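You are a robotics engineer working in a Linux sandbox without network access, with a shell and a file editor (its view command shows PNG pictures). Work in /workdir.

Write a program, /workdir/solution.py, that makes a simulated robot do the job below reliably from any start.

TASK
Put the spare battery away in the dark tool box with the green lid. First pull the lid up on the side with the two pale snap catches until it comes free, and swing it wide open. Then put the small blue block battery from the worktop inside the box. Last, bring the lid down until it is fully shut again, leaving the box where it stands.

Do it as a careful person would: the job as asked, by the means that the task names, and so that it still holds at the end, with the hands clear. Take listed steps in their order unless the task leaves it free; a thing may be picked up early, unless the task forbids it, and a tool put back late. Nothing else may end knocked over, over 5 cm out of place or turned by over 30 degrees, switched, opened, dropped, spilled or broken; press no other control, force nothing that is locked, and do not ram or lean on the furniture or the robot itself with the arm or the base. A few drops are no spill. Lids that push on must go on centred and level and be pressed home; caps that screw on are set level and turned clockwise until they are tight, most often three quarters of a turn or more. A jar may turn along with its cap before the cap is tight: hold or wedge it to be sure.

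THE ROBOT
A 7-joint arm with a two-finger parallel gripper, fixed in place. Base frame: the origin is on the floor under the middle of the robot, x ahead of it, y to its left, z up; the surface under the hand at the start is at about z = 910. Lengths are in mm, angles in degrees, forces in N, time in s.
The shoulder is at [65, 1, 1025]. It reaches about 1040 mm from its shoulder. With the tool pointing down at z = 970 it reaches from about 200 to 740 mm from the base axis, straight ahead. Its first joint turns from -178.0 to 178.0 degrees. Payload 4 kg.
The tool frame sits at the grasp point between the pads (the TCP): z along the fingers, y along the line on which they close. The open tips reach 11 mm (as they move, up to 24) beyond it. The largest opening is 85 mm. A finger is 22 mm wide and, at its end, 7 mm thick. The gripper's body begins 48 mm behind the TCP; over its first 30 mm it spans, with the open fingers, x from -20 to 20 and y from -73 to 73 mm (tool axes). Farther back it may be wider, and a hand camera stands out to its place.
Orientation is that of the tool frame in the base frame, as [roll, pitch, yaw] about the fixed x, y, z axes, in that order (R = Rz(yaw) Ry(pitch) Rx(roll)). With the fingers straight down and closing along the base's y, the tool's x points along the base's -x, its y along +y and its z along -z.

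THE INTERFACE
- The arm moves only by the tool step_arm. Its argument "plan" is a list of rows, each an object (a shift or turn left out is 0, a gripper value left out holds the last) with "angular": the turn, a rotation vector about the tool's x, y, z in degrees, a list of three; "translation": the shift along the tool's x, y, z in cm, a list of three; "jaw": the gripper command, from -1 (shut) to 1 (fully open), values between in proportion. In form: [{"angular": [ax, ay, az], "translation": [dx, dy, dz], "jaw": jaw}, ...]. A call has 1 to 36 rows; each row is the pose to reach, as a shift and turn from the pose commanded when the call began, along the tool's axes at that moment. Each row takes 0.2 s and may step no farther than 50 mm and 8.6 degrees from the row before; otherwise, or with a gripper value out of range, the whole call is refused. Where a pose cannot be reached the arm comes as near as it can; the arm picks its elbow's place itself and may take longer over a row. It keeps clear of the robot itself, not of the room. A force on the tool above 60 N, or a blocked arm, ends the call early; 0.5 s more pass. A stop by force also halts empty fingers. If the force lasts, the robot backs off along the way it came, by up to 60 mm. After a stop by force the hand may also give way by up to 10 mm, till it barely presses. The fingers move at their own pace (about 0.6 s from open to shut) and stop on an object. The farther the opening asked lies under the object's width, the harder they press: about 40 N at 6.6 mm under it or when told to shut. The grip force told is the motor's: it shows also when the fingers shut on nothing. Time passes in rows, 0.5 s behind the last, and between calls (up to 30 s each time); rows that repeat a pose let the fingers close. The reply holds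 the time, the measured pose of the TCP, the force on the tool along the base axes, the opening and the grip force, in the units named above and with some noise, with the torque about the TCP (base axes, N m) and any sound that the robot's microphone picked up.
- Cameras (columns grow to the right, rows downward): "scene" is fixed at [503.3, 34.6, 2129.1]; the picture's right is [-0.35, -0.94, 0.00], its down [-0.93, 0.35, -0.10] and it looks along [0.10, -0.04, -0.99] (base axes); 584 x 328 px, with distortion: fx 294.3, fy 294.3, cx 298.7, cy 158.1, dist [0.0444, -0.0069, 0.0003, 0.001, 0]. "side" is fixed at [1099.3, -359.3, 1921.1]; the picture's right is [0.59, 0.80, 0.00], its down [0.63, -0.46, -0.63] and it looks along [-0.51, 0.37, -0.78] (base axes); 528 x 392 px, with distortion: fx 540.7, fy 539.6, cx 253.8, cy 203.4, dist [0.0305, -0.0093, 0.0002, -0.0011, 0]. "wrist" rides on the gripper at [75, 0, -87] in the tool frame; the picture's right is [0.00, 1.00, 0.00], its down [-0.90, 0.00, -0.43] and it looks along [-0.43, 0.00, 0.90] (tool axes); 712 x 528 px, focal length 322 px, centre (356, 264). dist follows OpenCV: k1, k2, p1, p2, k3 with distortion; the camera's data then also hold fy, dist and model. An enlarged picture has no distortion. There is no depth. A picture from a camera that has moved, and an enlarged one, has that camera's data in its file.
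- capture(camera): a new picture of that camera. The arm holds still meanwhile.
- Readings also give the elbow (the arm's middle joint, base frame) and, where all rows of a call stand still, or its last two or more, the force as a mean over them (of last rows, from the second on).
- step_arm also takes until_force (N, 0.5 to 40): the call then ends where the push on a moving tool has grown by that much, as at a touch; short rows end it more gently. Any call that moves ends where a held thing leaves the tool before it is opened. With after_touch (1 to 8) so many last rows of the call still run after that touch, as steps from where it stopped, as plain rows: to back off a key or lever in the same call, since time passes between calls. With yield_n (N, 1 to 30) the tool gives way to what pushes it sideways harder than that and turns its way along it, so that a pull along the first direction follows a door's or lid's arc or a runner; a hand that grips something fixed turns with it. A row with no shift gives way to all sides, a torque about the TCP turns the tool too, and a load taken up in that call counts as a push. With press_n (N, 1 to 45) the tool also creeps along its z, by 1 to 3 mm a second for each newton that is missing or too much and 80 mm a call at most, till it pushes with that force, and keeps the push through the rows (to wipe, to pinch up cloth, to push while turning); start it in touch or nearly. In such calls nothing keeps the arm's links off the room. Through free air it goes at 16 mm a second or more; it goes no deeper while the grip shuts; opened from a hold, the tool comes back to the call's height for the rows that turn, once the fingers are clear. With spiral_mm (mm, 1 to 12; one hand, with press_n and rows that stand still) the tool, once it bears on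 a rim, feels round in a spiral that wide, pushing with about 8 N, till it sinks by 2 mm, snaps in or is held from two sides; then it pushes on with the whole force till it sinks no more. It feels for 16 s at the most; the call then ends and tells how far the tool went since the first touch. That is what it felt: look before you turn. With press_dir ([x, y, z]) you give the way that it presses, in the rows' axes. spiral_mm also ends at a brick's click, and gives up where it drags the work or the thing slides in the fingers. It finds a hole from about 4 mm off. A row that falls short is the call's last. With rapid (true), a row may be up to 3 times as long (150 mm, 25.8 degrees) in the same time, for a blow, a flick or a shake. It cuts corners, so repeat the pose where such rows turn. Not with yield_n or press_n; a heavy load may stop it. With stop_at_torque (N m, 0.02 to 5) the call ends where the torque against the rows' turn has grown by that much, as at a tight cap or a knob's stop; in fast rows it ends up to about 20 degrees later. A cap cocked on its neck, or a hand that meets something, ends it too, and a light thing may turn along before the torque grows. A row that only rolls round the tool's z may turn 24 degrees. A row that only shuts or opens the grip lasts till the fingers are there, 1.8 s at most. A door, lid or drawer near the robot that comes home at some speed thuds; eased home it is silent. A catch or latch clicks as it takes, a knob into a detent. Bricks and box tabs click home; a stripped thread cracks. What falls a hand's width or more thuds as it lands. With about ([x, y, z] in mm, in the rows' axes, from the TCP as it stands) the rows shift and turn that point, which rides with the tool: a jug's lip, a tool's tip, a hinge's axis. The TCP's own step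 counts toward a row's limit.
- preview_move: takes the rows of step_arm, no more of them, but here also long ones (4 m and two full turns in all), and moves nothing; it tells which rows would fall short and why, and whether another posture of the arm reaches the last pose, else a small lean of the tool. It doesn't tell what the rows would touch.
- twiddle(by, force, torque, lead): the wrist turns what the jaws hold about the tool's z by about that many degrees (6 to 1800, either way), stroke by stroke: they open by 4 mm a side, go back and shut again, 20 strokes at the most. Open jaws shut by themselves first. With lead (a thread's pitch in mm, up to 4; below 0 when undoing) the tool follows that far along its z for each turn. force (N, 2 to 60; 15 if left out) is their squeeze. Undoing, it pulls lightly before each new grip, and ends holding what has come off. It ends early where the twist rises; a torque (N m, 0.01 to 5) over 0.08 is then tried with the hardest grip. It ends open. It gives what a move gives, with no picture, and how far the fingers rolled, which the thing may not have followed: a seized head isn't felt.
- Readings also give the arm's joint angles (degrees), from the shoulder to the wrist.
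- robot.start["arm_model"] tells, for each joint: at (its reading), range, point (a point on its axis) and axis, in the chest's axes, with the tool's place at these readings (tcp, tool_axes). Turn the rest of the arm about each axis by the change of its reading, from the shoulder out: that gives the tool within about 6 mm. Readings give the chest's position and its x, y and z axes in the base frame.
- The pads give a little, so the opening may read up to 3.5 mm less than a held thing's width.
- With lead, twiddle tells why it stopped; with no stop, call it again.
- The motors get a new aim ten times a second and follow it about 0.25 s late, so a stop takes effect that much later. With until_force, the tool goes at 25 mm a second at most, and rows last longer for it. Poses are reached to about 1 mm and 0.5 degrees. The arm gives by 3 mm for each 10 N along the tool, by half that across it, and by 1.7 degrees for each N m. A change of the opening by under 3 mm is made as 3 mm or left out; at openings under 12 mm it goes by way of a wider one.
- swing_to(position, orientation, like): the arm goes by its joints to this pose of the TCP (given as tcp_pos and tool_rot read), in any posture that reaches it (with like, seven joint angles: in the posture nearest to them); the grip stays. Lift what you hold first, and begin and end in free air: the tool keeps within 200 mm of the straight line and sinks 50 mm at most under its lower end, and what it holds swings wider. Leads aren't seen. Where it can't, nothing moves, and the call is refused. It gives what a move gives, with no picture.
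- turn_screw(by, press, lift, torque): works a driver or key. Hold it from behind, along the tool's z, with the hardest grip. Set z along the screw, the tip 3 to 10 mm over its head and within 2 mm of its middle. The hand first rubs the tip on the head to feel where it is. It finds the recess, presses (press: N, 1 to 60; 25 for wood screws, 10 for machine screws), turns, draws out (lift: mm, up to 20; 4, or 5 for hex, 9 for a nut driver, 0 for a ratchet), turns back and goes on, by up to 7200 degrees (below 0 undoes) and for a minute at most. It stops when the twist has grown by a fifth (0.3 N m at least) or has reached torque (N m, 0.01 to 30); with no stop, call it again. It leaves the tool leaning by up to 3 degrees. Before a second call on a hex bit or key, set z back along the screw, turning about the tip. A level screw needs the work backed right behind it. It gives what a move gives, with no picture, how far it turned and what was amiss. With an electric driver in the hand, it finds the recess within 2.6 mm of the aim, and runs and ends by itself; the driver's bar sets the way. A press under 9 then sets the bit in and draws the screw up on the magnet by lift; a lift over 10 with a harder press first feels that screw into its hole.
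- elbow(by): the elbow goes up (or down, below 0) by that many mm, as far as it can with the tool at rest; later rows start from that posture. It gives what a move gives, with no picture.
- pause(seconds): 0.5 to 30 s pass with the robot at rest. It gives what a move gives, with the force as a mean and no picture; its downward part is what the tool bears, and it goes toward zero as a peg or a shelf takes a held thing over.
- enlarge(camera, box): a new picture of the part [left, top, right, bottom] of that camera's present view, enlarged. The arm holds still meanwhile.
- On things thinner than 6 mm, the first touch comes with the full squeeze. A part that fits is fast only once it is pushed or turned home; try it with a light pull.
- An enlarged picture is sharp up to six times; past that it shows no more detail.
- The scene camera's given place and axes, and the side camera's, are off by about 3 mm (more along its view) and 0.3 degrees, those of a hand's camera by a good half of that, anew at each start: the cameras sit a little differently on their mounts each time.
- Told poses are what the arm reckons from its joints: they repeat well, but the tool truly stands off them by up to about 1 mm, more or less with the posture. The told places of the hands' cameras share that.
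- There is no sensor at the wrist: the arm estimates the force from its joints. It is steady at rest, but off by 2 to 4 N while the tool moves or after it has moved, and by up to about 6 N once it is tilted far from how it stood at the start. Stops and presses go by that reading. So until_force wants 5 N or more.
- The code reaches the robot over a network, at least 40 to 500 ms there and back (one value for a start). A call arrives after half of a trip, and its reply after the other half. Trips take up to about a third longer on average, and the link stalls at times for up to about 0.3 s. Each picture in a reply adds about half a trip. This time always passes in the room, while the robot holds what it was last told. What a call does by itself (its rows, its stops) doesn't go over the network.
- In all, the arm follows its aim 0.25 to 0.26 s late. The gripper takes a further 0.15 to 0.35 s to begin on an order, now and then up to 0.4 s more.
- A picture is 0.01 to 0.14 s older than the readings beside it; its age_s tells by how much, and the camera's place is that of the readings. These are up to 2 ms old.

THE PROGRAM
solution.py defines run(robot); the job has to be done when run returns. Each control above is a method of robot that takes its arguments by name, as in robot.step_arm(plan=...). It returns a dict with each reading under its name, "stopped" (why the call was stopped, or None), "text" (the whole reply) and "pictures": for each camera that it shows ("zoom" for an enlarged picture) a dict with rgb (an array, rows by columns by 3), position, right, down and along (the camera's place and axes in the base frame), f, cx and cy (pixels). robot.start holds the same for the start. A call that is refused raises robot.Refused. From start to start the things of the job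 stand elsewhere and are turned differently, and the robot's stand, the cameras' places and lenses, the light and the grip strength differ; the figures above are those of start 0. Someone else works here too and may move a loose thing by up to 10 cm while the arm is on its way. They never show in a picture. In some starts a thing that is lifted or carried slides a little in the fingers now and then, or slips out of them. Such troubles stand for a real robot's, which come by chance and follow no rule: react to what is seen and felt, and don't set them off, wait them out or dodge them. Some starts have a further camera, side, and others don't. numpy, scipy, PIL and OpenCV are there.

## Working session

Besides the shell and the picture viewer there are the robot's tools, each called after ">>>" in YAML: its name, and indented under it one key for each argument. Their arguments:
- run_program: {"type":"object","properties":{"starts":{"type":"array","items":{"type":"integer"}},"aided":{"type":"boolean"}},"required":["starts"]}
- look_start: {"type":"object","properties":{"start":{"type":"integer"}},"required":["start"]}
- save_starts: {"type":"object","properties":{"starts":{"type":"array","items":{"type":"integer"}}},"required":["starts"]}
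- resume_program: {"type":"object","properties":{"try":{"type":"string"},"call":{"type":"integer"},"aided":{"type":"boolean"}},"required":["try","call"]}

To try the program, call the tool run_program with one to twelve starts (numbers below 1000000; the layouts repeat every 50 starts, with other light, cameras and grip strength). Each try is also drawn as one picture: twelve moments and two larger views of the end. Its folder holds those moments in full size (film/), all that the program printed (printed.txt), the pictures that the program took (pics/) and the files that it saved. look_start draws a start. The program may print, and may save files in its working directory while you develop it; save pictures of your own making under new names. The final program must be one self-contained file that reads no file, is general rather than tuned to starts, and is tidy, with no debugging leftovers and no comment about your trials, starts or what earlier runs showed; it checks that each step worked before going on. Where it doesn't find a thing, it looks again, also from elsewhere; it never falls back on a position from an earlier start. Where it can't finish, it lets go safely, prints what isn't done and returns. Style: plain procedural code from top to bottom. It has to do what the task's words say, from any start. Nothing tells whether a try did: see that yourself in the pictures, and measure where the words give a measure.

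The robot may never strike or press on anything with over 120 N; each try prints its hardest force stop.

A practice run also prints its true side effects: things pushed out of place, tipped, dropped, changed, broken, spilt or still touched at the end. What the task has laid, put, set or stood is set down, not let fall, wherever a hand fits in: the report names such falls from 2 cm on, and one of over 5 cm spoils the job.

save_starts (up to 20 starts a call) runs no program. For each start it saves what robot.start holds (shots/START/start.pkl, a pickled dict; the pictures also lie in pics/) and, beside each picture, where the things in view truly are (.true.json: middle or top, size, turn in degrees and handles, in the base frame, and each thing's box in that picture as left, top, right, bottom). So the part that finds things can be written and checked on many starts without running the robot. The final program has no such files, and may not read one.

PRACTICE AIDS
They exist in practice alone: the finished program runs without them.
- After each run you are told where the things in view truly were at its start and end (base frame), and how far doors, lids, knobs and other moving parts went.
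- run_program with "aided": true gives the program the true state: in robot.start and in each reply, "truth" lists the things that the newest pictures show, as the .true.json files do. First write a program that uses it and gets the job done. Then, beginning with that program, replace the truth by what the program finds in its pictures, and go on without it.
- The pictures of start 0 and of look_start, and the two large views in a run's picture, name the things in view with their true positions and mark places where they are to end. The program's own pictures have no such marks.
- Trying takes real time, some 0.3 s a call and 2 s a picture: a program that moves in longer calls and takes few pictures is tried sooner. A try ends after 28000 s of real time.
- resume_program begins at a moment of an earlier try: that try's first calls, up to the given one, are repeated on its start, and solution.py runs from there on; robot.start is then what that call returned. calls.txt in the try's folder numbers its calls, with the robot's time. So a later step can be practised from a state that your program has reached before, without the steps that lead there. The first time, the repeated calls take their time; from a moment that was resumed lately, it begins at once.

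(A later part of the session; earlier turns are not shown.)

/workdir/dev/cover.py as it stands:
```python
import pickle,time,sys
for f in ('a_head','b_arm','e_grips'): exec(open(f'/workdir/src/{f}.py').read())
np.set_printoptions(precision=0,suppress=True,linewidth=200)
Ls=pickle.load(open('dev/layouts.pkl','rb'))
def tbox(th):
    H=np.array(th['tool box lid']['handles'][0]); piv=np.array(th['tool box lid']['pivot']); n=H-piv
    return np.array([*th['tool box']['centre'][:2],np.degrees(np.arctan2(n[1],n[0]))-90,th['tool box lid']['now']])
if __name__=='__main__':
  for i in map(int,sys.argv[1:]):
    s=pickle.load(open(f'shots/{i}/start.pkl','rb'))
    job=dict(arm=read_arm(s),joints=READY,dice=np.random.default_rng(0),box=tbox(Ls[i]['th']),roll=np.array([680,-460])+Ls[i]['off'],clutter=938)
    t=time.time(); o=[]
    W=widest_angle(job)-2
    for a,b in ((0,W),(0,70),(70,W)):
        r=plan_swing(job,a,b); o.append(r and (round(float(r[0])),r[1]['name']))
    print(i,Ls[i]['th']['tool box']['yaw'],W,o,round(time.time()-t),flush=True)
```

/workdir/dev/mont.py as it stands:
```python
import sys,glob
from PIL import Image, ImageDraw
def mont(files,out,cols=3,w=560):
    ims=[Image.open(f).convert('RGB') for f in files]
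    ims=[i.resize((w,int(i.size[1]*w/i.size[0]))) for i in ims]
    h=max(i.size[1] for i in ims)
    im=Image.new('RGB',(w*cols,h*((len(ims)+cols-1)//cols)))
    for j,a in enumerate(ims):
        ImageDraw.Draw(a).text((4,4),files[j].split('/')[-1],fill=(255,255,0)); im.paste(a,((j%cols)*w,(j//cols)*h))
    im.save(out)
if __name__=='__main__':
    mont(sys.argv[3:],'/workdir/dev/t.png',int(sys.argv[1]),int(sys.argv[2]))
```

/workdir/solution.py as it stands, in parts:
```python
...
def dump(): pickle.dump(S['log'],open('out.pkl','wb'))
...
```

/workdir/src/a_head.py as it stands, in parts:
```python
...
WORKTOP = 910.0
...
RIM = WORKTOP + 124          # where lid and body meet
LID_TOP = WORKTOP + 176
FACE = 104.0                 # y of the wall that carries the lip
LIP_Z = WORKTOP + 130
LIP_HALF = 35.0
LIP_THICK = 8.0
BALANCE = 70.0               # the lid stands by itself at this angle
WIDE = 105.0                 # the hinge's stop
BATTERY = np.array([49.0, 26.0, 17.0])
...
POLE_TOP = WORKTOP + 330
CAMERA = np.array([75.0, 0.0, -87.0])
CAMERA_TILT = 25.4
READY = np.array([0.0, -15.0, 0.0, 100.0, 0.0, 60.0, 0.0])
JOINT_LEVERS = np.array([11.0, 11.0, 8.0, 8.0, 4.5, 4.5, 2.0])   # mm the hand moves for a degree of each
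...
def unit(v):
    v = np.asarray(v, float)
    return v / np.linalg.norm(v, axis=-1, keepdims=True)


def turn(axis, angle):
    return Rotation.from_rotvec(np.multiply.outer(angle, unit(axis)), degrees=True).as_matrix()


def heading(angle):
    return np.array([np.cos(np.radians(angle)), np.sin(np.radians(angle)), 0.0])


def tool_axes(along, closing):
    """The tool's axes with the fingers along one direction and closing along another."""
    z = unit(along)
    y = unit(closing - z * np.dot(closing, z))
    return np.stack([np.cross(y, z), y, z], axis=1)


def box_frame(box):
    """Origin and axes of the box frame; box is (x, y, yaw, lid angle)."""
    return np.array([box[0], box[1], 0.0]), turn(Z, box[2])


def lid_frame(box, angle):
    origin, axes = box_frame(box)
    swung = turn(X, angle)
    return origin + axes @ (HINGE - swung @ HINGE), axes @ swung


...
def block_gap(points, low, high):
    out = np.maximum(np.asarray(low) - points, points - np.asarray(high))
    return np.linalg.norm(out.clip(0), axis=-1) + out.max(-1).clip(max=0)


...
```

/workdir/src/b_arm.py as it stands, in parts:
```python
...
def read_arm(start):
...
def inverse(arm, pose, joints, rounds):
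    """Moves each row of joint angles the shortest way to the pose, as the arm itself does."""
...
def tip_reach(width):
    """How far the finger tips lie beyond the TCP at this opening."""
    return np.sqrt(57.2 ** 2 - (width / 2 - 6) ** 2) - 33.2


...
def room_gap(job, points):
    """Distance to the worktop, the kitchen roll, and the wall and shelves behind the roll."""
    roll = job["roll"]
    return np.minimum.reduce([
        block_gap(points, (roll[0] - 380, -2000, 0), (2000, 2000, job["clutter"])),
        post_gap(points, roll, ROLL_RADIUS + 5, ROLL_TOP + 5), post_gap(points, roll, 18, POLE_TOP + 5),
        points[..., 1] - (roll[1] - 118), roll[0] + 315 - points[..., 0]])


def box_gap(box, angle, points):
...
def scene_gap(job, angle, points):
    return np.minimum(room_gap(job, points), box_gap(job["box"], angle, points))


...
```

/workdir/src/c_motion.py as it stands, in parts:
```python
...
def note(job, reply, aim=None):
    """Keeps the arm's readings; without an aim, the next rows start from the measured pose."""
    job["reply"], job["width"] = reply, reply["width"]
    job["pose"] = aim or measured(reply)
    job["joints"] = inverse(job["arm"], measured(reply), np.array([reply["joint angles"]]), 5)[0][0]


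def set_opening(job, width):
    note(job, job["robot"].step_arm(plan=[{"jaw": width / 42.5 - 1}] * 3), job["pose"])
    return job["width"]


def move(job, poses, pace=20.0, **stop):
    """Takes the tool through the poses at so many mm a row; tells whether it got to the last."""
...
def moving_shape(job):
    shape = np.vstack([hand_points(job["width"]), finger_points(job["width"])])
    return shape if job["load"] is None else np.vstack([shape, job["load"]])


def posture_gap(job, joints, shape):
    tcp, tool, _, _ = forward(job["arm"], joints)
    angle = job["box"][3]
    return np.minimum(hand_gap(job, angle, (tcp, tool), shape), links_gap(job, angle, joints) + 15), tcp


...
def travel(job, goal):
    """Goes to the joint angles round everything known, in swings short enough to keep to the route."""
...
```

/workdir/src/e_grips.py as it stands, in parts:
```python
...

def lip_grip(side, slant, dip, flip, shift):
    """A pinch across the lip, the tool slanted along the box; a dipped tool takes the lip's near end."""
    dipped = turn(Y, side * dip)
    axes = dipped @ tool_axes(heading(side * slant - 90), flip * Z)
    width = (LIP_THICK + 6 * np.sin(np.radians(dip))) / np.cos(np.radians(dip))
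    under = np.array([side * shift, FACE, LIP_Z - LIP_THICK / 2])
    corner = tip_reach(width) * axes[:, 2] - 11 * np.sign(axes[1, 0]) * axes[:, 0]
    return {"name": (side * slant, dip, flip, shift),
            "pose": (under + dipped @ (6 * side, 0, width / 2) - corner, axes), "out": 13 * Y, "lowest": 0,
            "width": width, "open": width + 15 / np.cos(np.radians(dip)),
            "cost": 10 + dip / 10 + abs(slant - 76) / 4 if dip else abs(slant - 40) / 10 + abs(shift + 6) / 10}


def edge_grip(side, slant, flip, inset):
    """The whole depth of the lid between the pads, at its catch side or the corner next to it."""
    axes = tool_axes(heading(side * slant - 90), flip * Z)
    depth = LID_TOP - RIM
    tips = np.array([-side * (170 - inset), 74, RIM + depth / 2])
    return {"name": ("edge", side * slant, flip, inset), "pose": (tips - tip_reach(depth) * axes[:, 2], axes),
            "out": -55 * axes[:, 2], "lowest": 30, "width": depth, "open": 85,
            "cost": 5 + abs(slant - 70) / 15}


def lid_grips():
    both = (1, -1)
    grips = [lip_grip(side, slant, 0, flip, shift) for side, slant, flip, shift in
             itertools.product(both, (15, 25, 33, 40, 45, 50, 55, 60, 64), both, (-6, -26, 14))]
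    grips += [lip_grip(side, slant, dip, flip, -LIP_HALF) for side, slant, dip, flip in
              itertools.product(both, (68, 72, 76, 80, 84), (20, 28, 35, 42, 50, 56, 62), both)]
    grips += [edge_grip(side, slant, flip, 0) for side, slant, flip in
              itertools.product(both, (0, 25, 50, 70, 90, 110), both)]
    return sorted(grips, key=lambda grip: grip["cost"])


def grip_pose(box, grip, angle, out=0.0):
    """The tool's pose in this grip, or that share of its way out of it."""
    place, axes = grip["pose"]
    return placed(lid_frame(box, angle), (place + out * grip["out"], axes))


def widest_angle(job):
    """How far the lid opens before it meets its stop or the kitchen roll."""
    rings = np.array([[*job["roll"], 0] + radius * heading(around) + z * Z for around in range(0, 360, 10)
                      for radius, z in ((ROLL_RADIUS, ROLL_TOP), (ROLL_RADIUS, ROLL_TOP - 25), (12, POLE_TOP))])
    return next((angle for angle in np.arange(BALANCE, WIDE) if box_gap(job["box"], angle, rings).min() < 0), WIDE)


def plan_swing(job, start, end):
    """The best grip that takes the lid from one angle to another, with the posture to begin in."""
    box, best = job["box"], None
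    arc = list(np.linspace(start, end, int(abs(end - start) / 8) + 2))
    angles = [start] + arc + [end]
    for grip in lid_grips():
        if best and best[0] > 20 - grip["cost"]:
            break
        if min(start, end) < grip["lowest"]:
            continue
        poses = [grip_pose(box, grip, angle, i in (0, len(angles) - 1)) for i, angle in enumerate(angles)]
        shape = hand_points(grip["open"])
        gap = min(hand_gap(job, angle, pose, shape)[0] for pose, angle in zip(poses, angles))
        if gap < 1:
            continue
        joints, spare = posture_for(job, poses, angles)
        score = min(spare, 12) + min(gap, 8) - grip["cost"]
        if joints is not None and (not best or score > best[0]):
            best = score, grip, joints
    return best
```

View /workdir/dev/t.png

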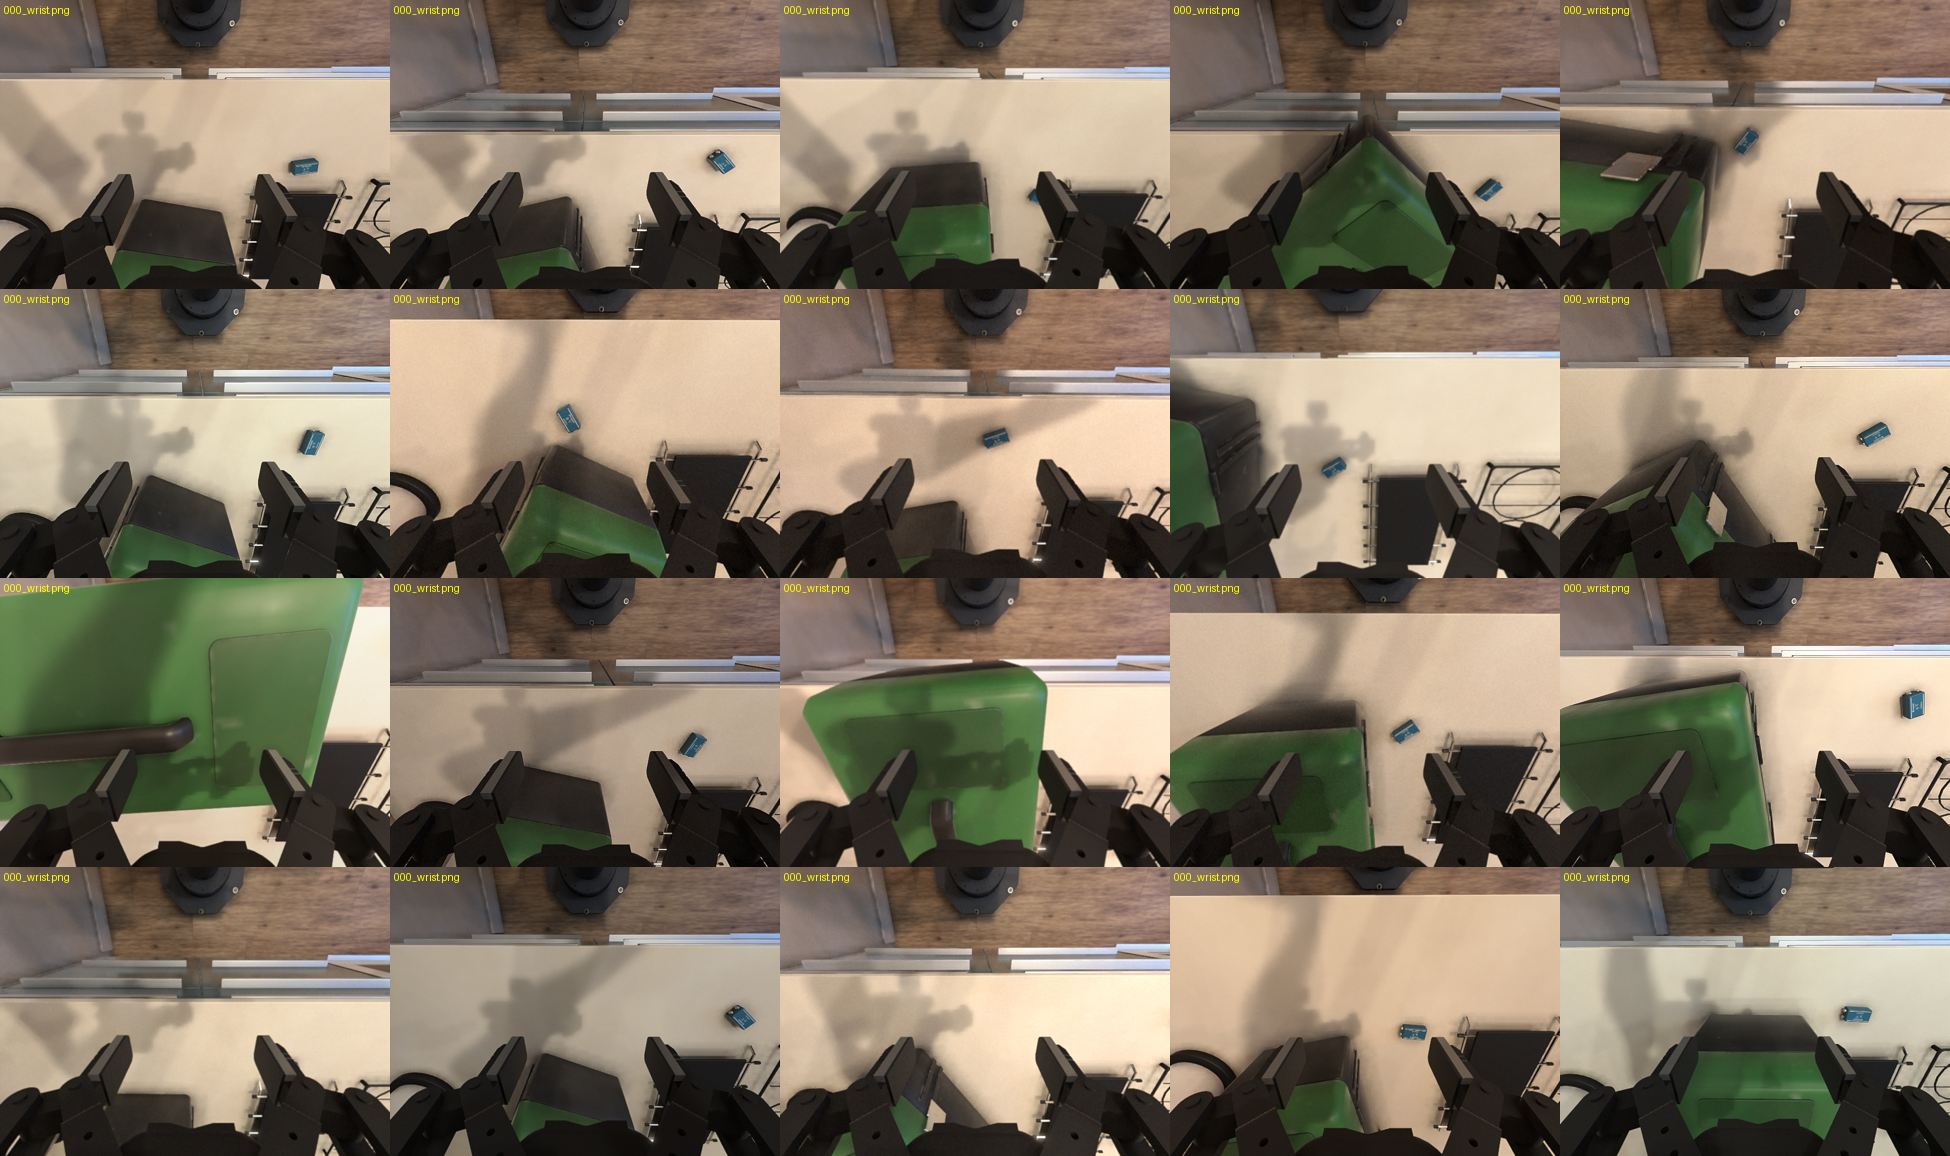

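```bash
cd /workdir; python - <<'EOF'
p='src/e_grips.py'; s=open(p).read()
a=s.index("def lip_grip"); b=s.index("def grip_pose")
s=s[:a]+'''def lip_grip(side, slant, dip, flip, shift):
    """A pinch across the lip, the tool slanted along the box; a dipped tool takes the lip's near end."""
    dipped = turn(Y, side * dip)
    axes = dipped @ tool_axes(heading(side * slant - 90), flip * Z)
    over = -1 if dip < 0 else 1
    width = (LIP_THICK + 6 * np.sin(np.radians(abs(dip)))) / np.cos(np.radians(dip))
    edge = np.array([side * shift, FACE, LIP_Z - over * LIP_THICK / 2])
    corner = tip_reach(width) * axes[:, 2] - 11 * np.sign(axes[1, 0]) * axes[:, 0]
    return {"name": (side * slant, dip, flip, shift),
            "pose": (edge + dipped @ (6 * side, 0, over * width / 2) - corner, axes), "out": 13 * Y,
            "width": width, "open": width + 15 / np.cos(np.radians(dip)),
            "cost": (10 + abs(dip) / 10 + abs(slant - 72) / 4 if dip
                     else abs(slant - 40) / 10 + abs(shift + 6) / 10)}


def handle_grip(side, lean, flip):
    """The carrying handle between the pads, for where no hand fits in beside the lip."""
    axes = turn(Y, -side * lean) @ tool_axes(-Z, flip * Y)
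    tips = np.array([0, 0, LID_TOP + 6 + 11 * np.sin(np.radians(lean))])
    return {"name": ("handle", side * lean, flip), "pose": (tips - tip_reach(HANDLE_WIDTH) * axes[:, 2], axes),
            "out": 35 * Z, "width": HANDLE_WIDTH, "open": 50, "cost": 40 + abs(lean - 30) / 10}


def lid_grips():
    both = (1, -1)
    grips = [lip_grip(side, slant, 0, flip, shift) for side, slant, flip, shift in
             itertools.product(both, (15, 25, 33, 40, 45, 50, 55, 60, 64), both, (-6, -26, 14))]
    grips += [lip_grip(side, slant, dip, flip, -LIP_HALF) for side, slant, dip, flip in
              itertools.product(both, (68, 72, 76, 80), (-45, -30, -15, 20, 28, 35, 42, 50), both)]
    grips += [handle_grip(side, lean, flip) for side, lean, flip in itertools.product(both, (0, 20, 40, 55), both)]
    return sorted(grips, key=lambda grip: grip["cost"])


'''+s[b:]
s=s.replace('''        if min(start, end) < grip["lowest"]:
            continue
''','')
open(p,'w').write(s)
p='src/a_head.py'; s=open(p).read()
s=s.replace("LIP_THICK = 8.0\n","LIP_THICK = 8.0\nHANDLE_WIDTH = 22.0\n")
s=s.replace("CAMERA_TILT = 25.4\n","CAMERA_AXES = np.array([[0.0, 1.0, 0.0], [-0.903, 0.0, -0.43], [-0.43, 0.0, 0.903]])   # right, down, along\n")
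open(p,'w').write(s)
p='src/b_arm.py'; s=open(p).read()
s=s.replace('''    roll = job["roll"]
    return np.minimum.reduce([''','''    roll = job["roll"]
    if roll is None:
        return block_gap(points, (300, -2000, 0), (2000, 2000, POLE_TOP))
    return np.minimum.reduce([''').replace('job["clutter"]','CLUTTER')
s=s.replace('''    return np.minimum(room_gap(job, points), box_gap(job["box"], angle, points))''','''    if job["box"] is None:
        return np.minimum(room_gap(job, points), block_gap(points, (300, -2000, 0), (2000, 2000, POLE_TOP)))
    return np.minimum(room_gap(job, points), box_gap(job["box"], angle, points))''')
open(p,'w').write(s)
p='src/a_head.py'; s=open(p).read()
s=s.replace("HINGE =","CLUTTER = WORKTOP + 28      # trivets and the like stay below this\nHINGE =",1)
open(p,'w').write(s)
p='src/c_motion.py'; s=open(p).read()
s=s.replace('    angle = job["box"][3]\n','    angle = 0 if job["box"] is None else job["box"][3]\n')
s+='''def plan_look(job, points, distance, side, spread):
    """A posture from which the hand's camera sees the points from about that far and that side."""
    arm, dice, count = job["arm"], job["dice"], 160
    middle = np.mean(points, axis=0)
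    toward = unit(unit(side) + dice.normal(0, spread, (count, 3)))
    eyes = middle + toward * distance * dice.uniform(0.85, 1.15, (count, 1))
    closing = unit(np.cross(toward, dice.normal(size=(count, 3))))
    tool = np.stack([np.cross(toward, closing), closing, -toward], axis=2) @ turn(Y, 7)
    tcp = eyes - tool @ CAMERA
    joints, reached = inverse(arm, (tcp, tool), np.where(np.arange(count)[:, None] % 2, job["joints"], READY), 40)
    right, down, along = np.moveaxis((points - eyes[:, None]) @ tool @ CAMERA_AXES.T, 2, 0)
    framed = ((np.abs(right) < along) & (down > -0.75 * along) & (down < 0.05 * along)).mean(1)
    limits = np.minimum(joints - arm["range"][:, 0], arm["range"][:, 1] - joints).min(1)
    good = reached & (limits > 6) & (joints[:, 3] > 20) & (posture_gap(job, joints, moving_shape(job))[0] > 35)
    if job["box"] is not None:
        sight = np.linspace(eyes, middle + 45 * toward, 30, axis=1)
        good &= (box_gap(job["box"], job["box"][3], sight).min(1) > 0)
    score = (3 * framed - 2 * np.linalg.norm(toward - unit(side), axis=1)
             - np.abs(joints - job["joints"]) @ JOINT_LEVERS / 4000 - np.abs(joints - READY) @ JOINT_LEVERS / 4000)
    return joints[np.argmax(np.where(good, score, -np.inf))] if good.any() else None


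def look(job, points, distance, side):
    """Takes the hand's camera to where it sees the points, and gives its picture."""
    for spread in (0.2, 0.4, 0.7):
        joints = plan_look(job, np.reshape(points, (-1, 3)), distance, side, spread)
        if joints is not None and travel(job, joints):
            break
    return snapshot(job)


def snapshot(job):
    job["robot"].pause(seconds=0.5)
    picture = dict(job["robot"].capture(camera="wrist")["pictures"]["wrist"])
    picture["width"] = job["width"]
    return picture


'''
open(p,'w').write(s)
EOF
cat > dev/aid.py <<'EOF'
import pickle
np.set_printoptions(precision=1,suppress=True,linewidth=200)
LOG=[]
def tbox(things):
    th={t['name']:t for t in things}
    H=np.array(th['tool box lid']['handles'][0]); piv=np.array(th['tool box lid']['pivot']); ax=np.array(th['tool box lid']['axis'])
    c=np.array(th['tool box']['centre']); n=c-piv
    if abs(th['tool box lid']['now'])<1: n=H-piv
    yaw=np.degrees(np.arctan2(n[1],n[0]))-90
    return np.array([*c[:2],yaw,th['tool box lid']['now']])
def truth(job,tag=''):
    r=job['robot'].capture(camera='scene'); th={t['name']:t for t in r['truth']}
    rp=job['reply']
    print(tag,'lid',th.get('tool box lid',{}).get('now'),[th.get('tool box',{}).get(k) for k in ('centre','yaw','tilt')],'w',rp['width'],rp['gripper_force'],'F',rp['wrist_force'],'T',rp['ft_torque'],rp['stopped'] if 'stopped' in rp else '')
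    return r['truth']
def new_job(robot):
    job=dict(robot=robot,arm=read_arm(robot.start),dice=np.random.default_rng(0),box=None,roll=None,load=None)
    note(job,robot.start); return job
def aid(job):
    T=job['robot'].start['truth']; th={t['name']:t for t in T}
    job['box']=tbox(T); job['roll']=np.array(th['roasting trivet']['centre'][:2])+(-15,-660)
def rec(job,pic,tag):
    r=job['robot'].capture(camera='scene')
    LOG.append(dict(tag=tag,pic=pic,truth=r['truth'],pose=job['pose'],roll=job['roll'])); pickle.dump(LOG,open('out.pkl','wb'))
def lift(job):
    p,R=job['pose']
    return move(job,[(p+60*Z,turn(Y,-8)@R),(p+170*Z,turn(Y,-35)@R)],30)
def lid_corners(box,angle):
    o,A=lid_frame(box,angle)
    return o+np.array(list(itertools.product((-200,200),(-104,104),(RIM,LID_TOP))))@A.T
EOF
cat > dev/mk.sh <<'EOF'
#!/bin/bash
cd /workdir
cat src/*.py dev/aid.py dev/$1.py > solution.py
EOF
cat > dev/f1.py <<'EOF'
def stage(job,a,b,plan):
    score,grip,q=plan; box=job['box']
    print('STAGE',a,b,grip['name'],round(score),'expect width',round(grip['width'],1))
    set_opening(job,grip['open'])
    print(' travel',travel(job,q))
    move(job,[grip_pose(box,grip,a,1)],5)
    seat=-1.5/np.linalg.norm(grip['out'])
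    move(job,[grip_pose(box,grip,a,seat)]*3,3); truth(job,' seated')
    set_opening(job,0); truth(job,' shut')
    marks=[a+np.sign(b-a)*4,(a+b)/2,b]
    last=a
    for m in marks:
        ok=move(job,[grip_pose(box,grip,t,seat) for t in np.linspace(last,m,int(abs(m-last)/3)+2)[1:]],4 if last==a else 15); last=m
        truth(job,f' at {m} {ok}')
    set_opening(job,grip['open']); truth(job,' opened')
    move(job,[grip_pose(box,grip,b,1)],4); 
    job['robot'].pause(seconds=2)
    T=truth(job,' left'); job['box'][3]=tbox(T)[3]; job['box'][:2]=tbox(T)[:2]
def run(robot):
    job=new_job(robot)
    print('lift',lift(job))
    pic=look(job,[[450,-500,910],[450,400,910],[950,-500,1000],[950,300,910]],680,(-0.5,0,1)); rec(job,pic,'survey'); print(job['pose'][0],job['joints'])
    aid(job); box=job['box']; n=box_frame(box)[1][:,1]
    rec(job,look(job,lid_corners(box,0),420,Z+0.7*n),'front')
    rec(job,look(job,lid_corners(box,0),420,Z-0.7*n),'back')
    W=widest_angle(job)-2
    whole=plan_swing(job,0,W)
    if whole and whole[0]>-10: stage(job,0,W,whole)
    else:
        stage(job,0,70,plan_swing(job,0,70))
        rec(job,look(job,lid_corners(box,70),480,Z+0.7*n),'half')
        stage(job,box[3],W,plan_swing(job,box[3],W))
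    rec(job,look(job,lid_corners(box,box[3]),480,Z+0.7*n),'open')
    o,A=box_frame(box)
    rec(job,look(job,[o+920*Z],400,Z+0.2*n),'inside')
EOF
bash dev/mk.sh f1; python dev/cover.py 7 9 10 17 18 22
```

```text
7 -167.0 103.0 [None, (20, (45, 0, 1, -6)), (8, (72, -15, 1, -35.0))] 6
9 -154.0 103.0 [None, (18, (25, 0, 1, -6)), (8, (72, -15, 1, -35.0))] 7
10 -85.0 103.0 [None, (13, (25, 0, -1, 14)), (10, (-64, 0, -1, 14))] 11
17 -150.0 103.0 [None, (20, (40, 0, 1, -6)), (8, (72, -15, 1, -35.0))] 6
18 12.0 103.0 [(-21, ('handle', -40, 1)), (-21, ('handle', -40, 1)), (18, (-55, 0, -1, -6))] 4
22 17.0 103.0 [(-21, ('handle', -40, 1)), (-21, ('handle', -40, 1)), (20, (-45, 0, 1, -6))] 4
```

>>> run_program:
  starts: [29,22,17,26]
  aided: true

```text
start 29: the program ran to its end; ended at 156 s after 87 calls; force stops 0; side effects: none; picture: runs/012_start29/film.png
truly, at the start (base frame, mm): tool box lid middle [599.0, -174.0, 1077.0], turned to -0.0 degrees (shut 0.0, open 105.0); new battery middle [475.0, 215.0, 918.0], turned 151.0 degrees; tool box middle [599.0, -173.0, 971.0], turned 23.0 degrees; roasting trivet middle [745.0, 200.0, 922.0], turned -90.0 degrees
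truly, at the end (base frame, mm): tool box lid middle [532.0, -12.0, 1127.0], turned to 105.0 degrees (shut 0.0, open 105.0); new battery middle [475.0, 215.0, 918.0], turned 151.0 degrees; tool box middle [600.0, -173.0, 971.0], turned 23.0 degrees; kitchen roll middle [730.0, -460.0, 1042.0], turned -90.0 degrees; kitchen roll holder middle [730.0, -460.0, 1075.0], turned -90.0 degrees
truly, parts that move: tool box lid turns from 0 (shut) to 105 (open) degrees: -0 at the start, -0 to 105 on the way, 105 at the end; microwave time dial turns from 0 (shut) to 300 (open) degrees: 0 at the start, 0 to 0 on the way, 0 at the end; microwave start button slides from 0 (shut) to 2 (open) mm: -0 at the start, -0 to -0 on the way, -0 at the end; microwave stop button slides from 0 (shut) to 2 (open) mm: -0 at the start, -0 to -0 on the way, -0 at the end
lift True
[ 483.6  -25.8 1384.1] [ -2.7   9.6  -4.8  35.2   7.3 109.6 -34.7]
STAGE 0 103.0 (-72, 35, 1, -35.0) 6 expect width 14.0
 travel True
 seated lid -0.0 [[599.0, -173.0, 971.0], 23.0, 0] w 32.6 0.0 F [1.1, 1.0, -1.7] T [0.45, 0.17, 0.21] None
 shut lid -0.0 [[599.0, -173.0, 971.0], 23.0, 0] w 13.3 28.1 F [0.6, -0.4, 1.7] T [0.53, -0.08, 0.05] None
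 at 4.0 True lid 3.6 [[599.0, -173.0, 971.0], 23.0, 0] w 13.3 27.2 F [2.5, -0.1, -5.1] T [0.14, -0.34, -0.1] None
 at 51.5 True lid 51.1 [[599.0, -173.0, 971.0], 23.0, 0] w 12.9 27.7 F [-1.6, -3.5, 1.4] T [0.37, -0.54, 0.33] None
 at 103.0 True lid 103.0 [[599.0, -173.0, 971.0], 23.0, 0] w 12.6 27.8 F [-7.7, 0.4, 6.0] T [0.31, 0.01, 0.33] None
 opened lid 105.0 [[600.0, -173.0, 971.0], 23.0, 0] w 32.9 0.1 F [-1.3, 0.8, -0.5] T [0.49, -0.11, -0.16] None
 left lid 105.0 [[600.0, -173.0, 971.0], 23.0, 0] w 32.9 0.1 F [-1.1, 0.3, -0.7] T [0.46, -0.27, 0.11] None

start 22: the program ran to its end; ended at 172 s after 103 calls; force stops 0; side effects: none; picture: runs/012_start22/film.png
truly, at the start (base frame, mm): tool box lid middle [725.0, -209.0, 1077.0], turned to -0.0 degrees (shut 0.0, open 105.0); new battery middle [545.0, 27.0, 918.0], turned -126.0 degrees; tool box middle [725.0, -208.0, 971.0], turned 17.0 degrees; kitchen roll middle [730.0, -460.0, 1042.0], turned -90.0 degrees; roasting trivet middle [745.0, 200.0, 922.0], turned -90.0 degrees
truly, at the end (base frame, mm): tool box lid middle [675.0, -41.0, 1127.0], turned to 105.0 degrees (shut 0.0, open 105.0); new battery middle [545.0, 27.0, 918.0], turned -126.0 degrees; tool box middle [725.0, -208.0, 971.0], turned 17.0 degrees; kitchen roll middle [730.0, -460.0, 1042.0], turned -90.0 degrees; kitchen roll holder middle [730.0, -460.0, 1075.0], turned -90.0 degrees
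truly, parts that move: tool box lid turns from 0 (shut) to 105 (open) degrees: -0 at the start, -0 to 105 on the way, 105 at the end; microwave time dial turns from 0 (shut) to 300 (open) degrees: 0 at the start, 0 to 0 on the way, 0 at the end; front side wall socket switch turns from 0 (shut) to 16 (open) degrees: 16 at the start, 16 to 16 on the way, 16 at the end; microwave stop button slides from 0 (shut) to 2 (open) mm: -0 at the start, -0 to -0 on the way, -0 at the end; back side wall socket switch turns from 0 (shut) to 16 (open) degrees: 16 at the start, 16 to 16 on the way, 16 at the end; microwave start button slides from 0 (shut) to 2 (open) mm: -0 at the start, -0 to -0 on the way, -0 at the end; microwave door turns from 0 (shut) to 95 (open) degrees: 0 at the start, 0 to 0 on the way, 0 at the end
lift True
[ 430.3 -131.7 1387.3] [ -3.6   4.3  42.   45.5 -30.8 109.9  36. ]
STAGE 0 70 ('handle', -40, 1) -21 expect width 22.0
 travel True
 seated lid -0.0 [[725.0, -208.0, 971.0], 17.0, 0] w 49.9 0.1 F [0.2, -1.5, -1.9] T [0.11, -0.21, 0.07] None
 shut lid -0.0 [[725.0, -208.0, 971.0], 17.0, 0] w 22.0 37.5 F [-1.2, -0.3, -1.9] T [0.07, -0.33, 0.03] None
 at 4 True lid 3.0 [[725.0, -208.0, 971.0], 17.0, 0] w 22.0 37.6 F [2.3, -2.5, -6.5] T [0.09, -0.45, 0.02] None
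 at 35.0 True lid 34.2 [[725.0, -208.0, 971.0], 17.0, 0] w 22.0 37.7 F [2.1, -5.6, -3.5] T [-0.05, -0.26, 0.01] None
 at 70 True lid 69.5 [[725.0, -208.0, 971.0], 17.0, 0] w 22.0 37.4 F [2.7, -4.7, -0.7] T [-0.55, -0.68, -0.13] None
 opened lid 70.0 [[725.0, -208.0, 971.0], 17.0, 0] w 50.8 0.0 F [2.6, -0.8, -2.1] T [-0.38, -0.48, -0.28] None
 left lid 70.0 [[725.0, -208.0, 971.0], 17.0, 0] w 50.8 0.0 F [3.2, -1.4, -4.4] T [-0.48, -0.82, -0.22] None
STAGE 70.0 103.0 (-45, 0, 1, -6) 20 expect width 8.0
 travel True
 seated lid 70.0 [[725.0, -208.0, 971.0], 17.0, 0] w 22.9 0.0 F [-0.8, -2.0, -4.1] T [0.29, -0.52, 0.16] None
 shut lid 70.2 [[725.0, -208.0, 971.0], 17.0, 0] w 9.9 37.5 F [-0.8, -2.9, -2.5] T [0.22, -0.53, 0.16] None
 at 74.0 True lid 74.0 [[725.0, -208.0, 971.0], 17.0, 0] w 9.9 37.7 F [-2.7, -2.5, -1.5] T [0.08, -0.65, 0.06] None
 at 86.5 True lid 86.8 [[725.0, -208.0, 971.0], 17.0, 0] w 9.9 37.6 F [-2.3, -1.9, -2.3] T [-0.06, -0.57, -0.04] None
 at 103.0 True lid 103.3 [[725.0, -208.0, 971.0], 17.0, 0] w 9.9 37.9 F [-1.2, -0.3, -0.4] T [-0.33, -0.39, 0.03] None
 opened lid 105.0 [[725.0, -208.0, 971.0], 17.0, 0] w 23.5 0.8 F [-0.3, 1.2, -1.9] T [-0.09, -0.39, -0.06] None
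 left lid 105.0 [[725.0, -208.0, 971.0], 17.0, 0] w 23.2 0.1 F [0.1, -0.2, -2.8] T [-0.24, -0.41, -0.27] None

start 17: the program crashed; ended at 15 s after 8 calls; force stops 0; side effects: none; picture: runs/012_start17/film.png
truly, at the start (base frame, mm): tool box lid middle [740.0, -113.0, 1077.0], turned to -0.0 degrees (shut 0.0, open 105.0); new battery middle [451.0, 400.0, 918.0], turned 9.0 degrees; tool box middle [741.0, -114.0, 971.0], turned -150.0 degrees
truly, at the end (base frame, mm): tool box lid middle [740.0, -113.0, 1077.0], turned to -0.0 degrees (shut 0.0, open 105.0); new battery middle [451.0, 400.0, 918.0], turned 9.0 degrees; tool box middle [741.0, -114.0, 971.0], turned -150.0 degrees
truly, parts that move: tool box lid turns from 0 (shut) to 105 (open) degrees: -0 at the start, -0 to -0 on the way, -0 at the end
lift True
[ 270.4 -178.5 1346.5] [ 11.8 -31.2  45.7  78.5 -12.4  90.7  38.2]
Traceback (most recent call last):
  File "solution.py", line 519, in run
    aid(job); box=job['box']; n=box_frame(box)[1][:,1]
    ~~~^^^^^
  File "solution.py", line 487, in aid
    job['box']=tbox(T); job['roll']=np.array(th['roasting trivet']['centre'][:2])+(-15,-660)
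                                             ~~^^^^^^^^^^^^^^^^^^^
KeyError: 'roasting trivet'

start 26: the program crashed; ended at 14 s after 8 calls; force stops 0; side effects: none; picture: runs/012_start26/film.png
truly, at the start (base frame, mm): tool box lid middle [667.0, -149.0, 1077.0], turned to -0.0 degrees (shut 0.0, open 105.0); new battery middle [455.0, 303.0, 918.0], turned -35.0 degrees; tool box middle [667.0, -150.0, 971.0], turned 165.0 degrees; utensil drawer middle [565.0, -246.0, 800.0], slid to 0.0 (shut 0.0, open 430.0)
truly, at the end (base frame, mm): tool box lid middle [667.0, -149.0, 1077.0], turned to -0.0 degrees (shut 0.0, open 105.0); new battery middle [455.0, 303.0, 918.0], turned -35.0 degrees; tool box middle [667.0, -150.0, 971.0], turned 165.0 degrees
truly, parts that move: tool box lid turns from 0 (shut) to 105 (open) degrees: -0 at the start, -0 to -0 on the way, -0 at the end; utensil drawer slides from 0 (shut) to 430 (open) mm: 0 at the start, 0 to 0 on the way, 0 at the end
lift True
[ 483.6  -25.8 1384.1] [ -1.4   9.5  -3.   35.5   6.9 109.6 -34.4]
Traceback (most recent call last):
  File "solution.py", line 519, in run
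    aid(job); box=job['box']; n=box_frame(box)[1][:,1]
    ~~~^^^^^
  File "solution.py", line 487, in aid
    job['box']=tbox(T); job['roll']=np.array(th['roasting trivet']['centre'][:2])+(-15,-660)
                                             ~~^^^^^^^^^^^^^^^^^^^
KeyError: 'roasting trivet'
```

```bash
cd /workdir; python - <<'EOF'
import pickle
Ls=pickle.load(open('dev/layouts.pkl','rb'))
tab={tuple(int(v) for v in L['th']['tool box']['centre'][:2]):(680+int(L['off'][0]),-460+int(L['off'][1])) for L in Ls.values()}
s=open('dev/aid.py').read()
s=s.replace("job['roll']=np.array(th['roasting trivet']['centre'][:2])+(-15,-660)","job['roll']=np.array(ROLLS[min(ROLLS,key=lambda k:np.hypot(*(job['box'][:2]-k)))],float)")
open('dev/aid.py','w').write(f"ROLLS={tab}\n"+s)
EOF
bash dev/mk.sh f1; python dev/mont.py 4 490 runs/012_start29/pics/*[1-9]*_wrist.png runs/012_start22/pics/*[1-9]*_wrist.png runs/012_start17/pics/*[1-9]*_wrist.png
```

```text
(no output)
```

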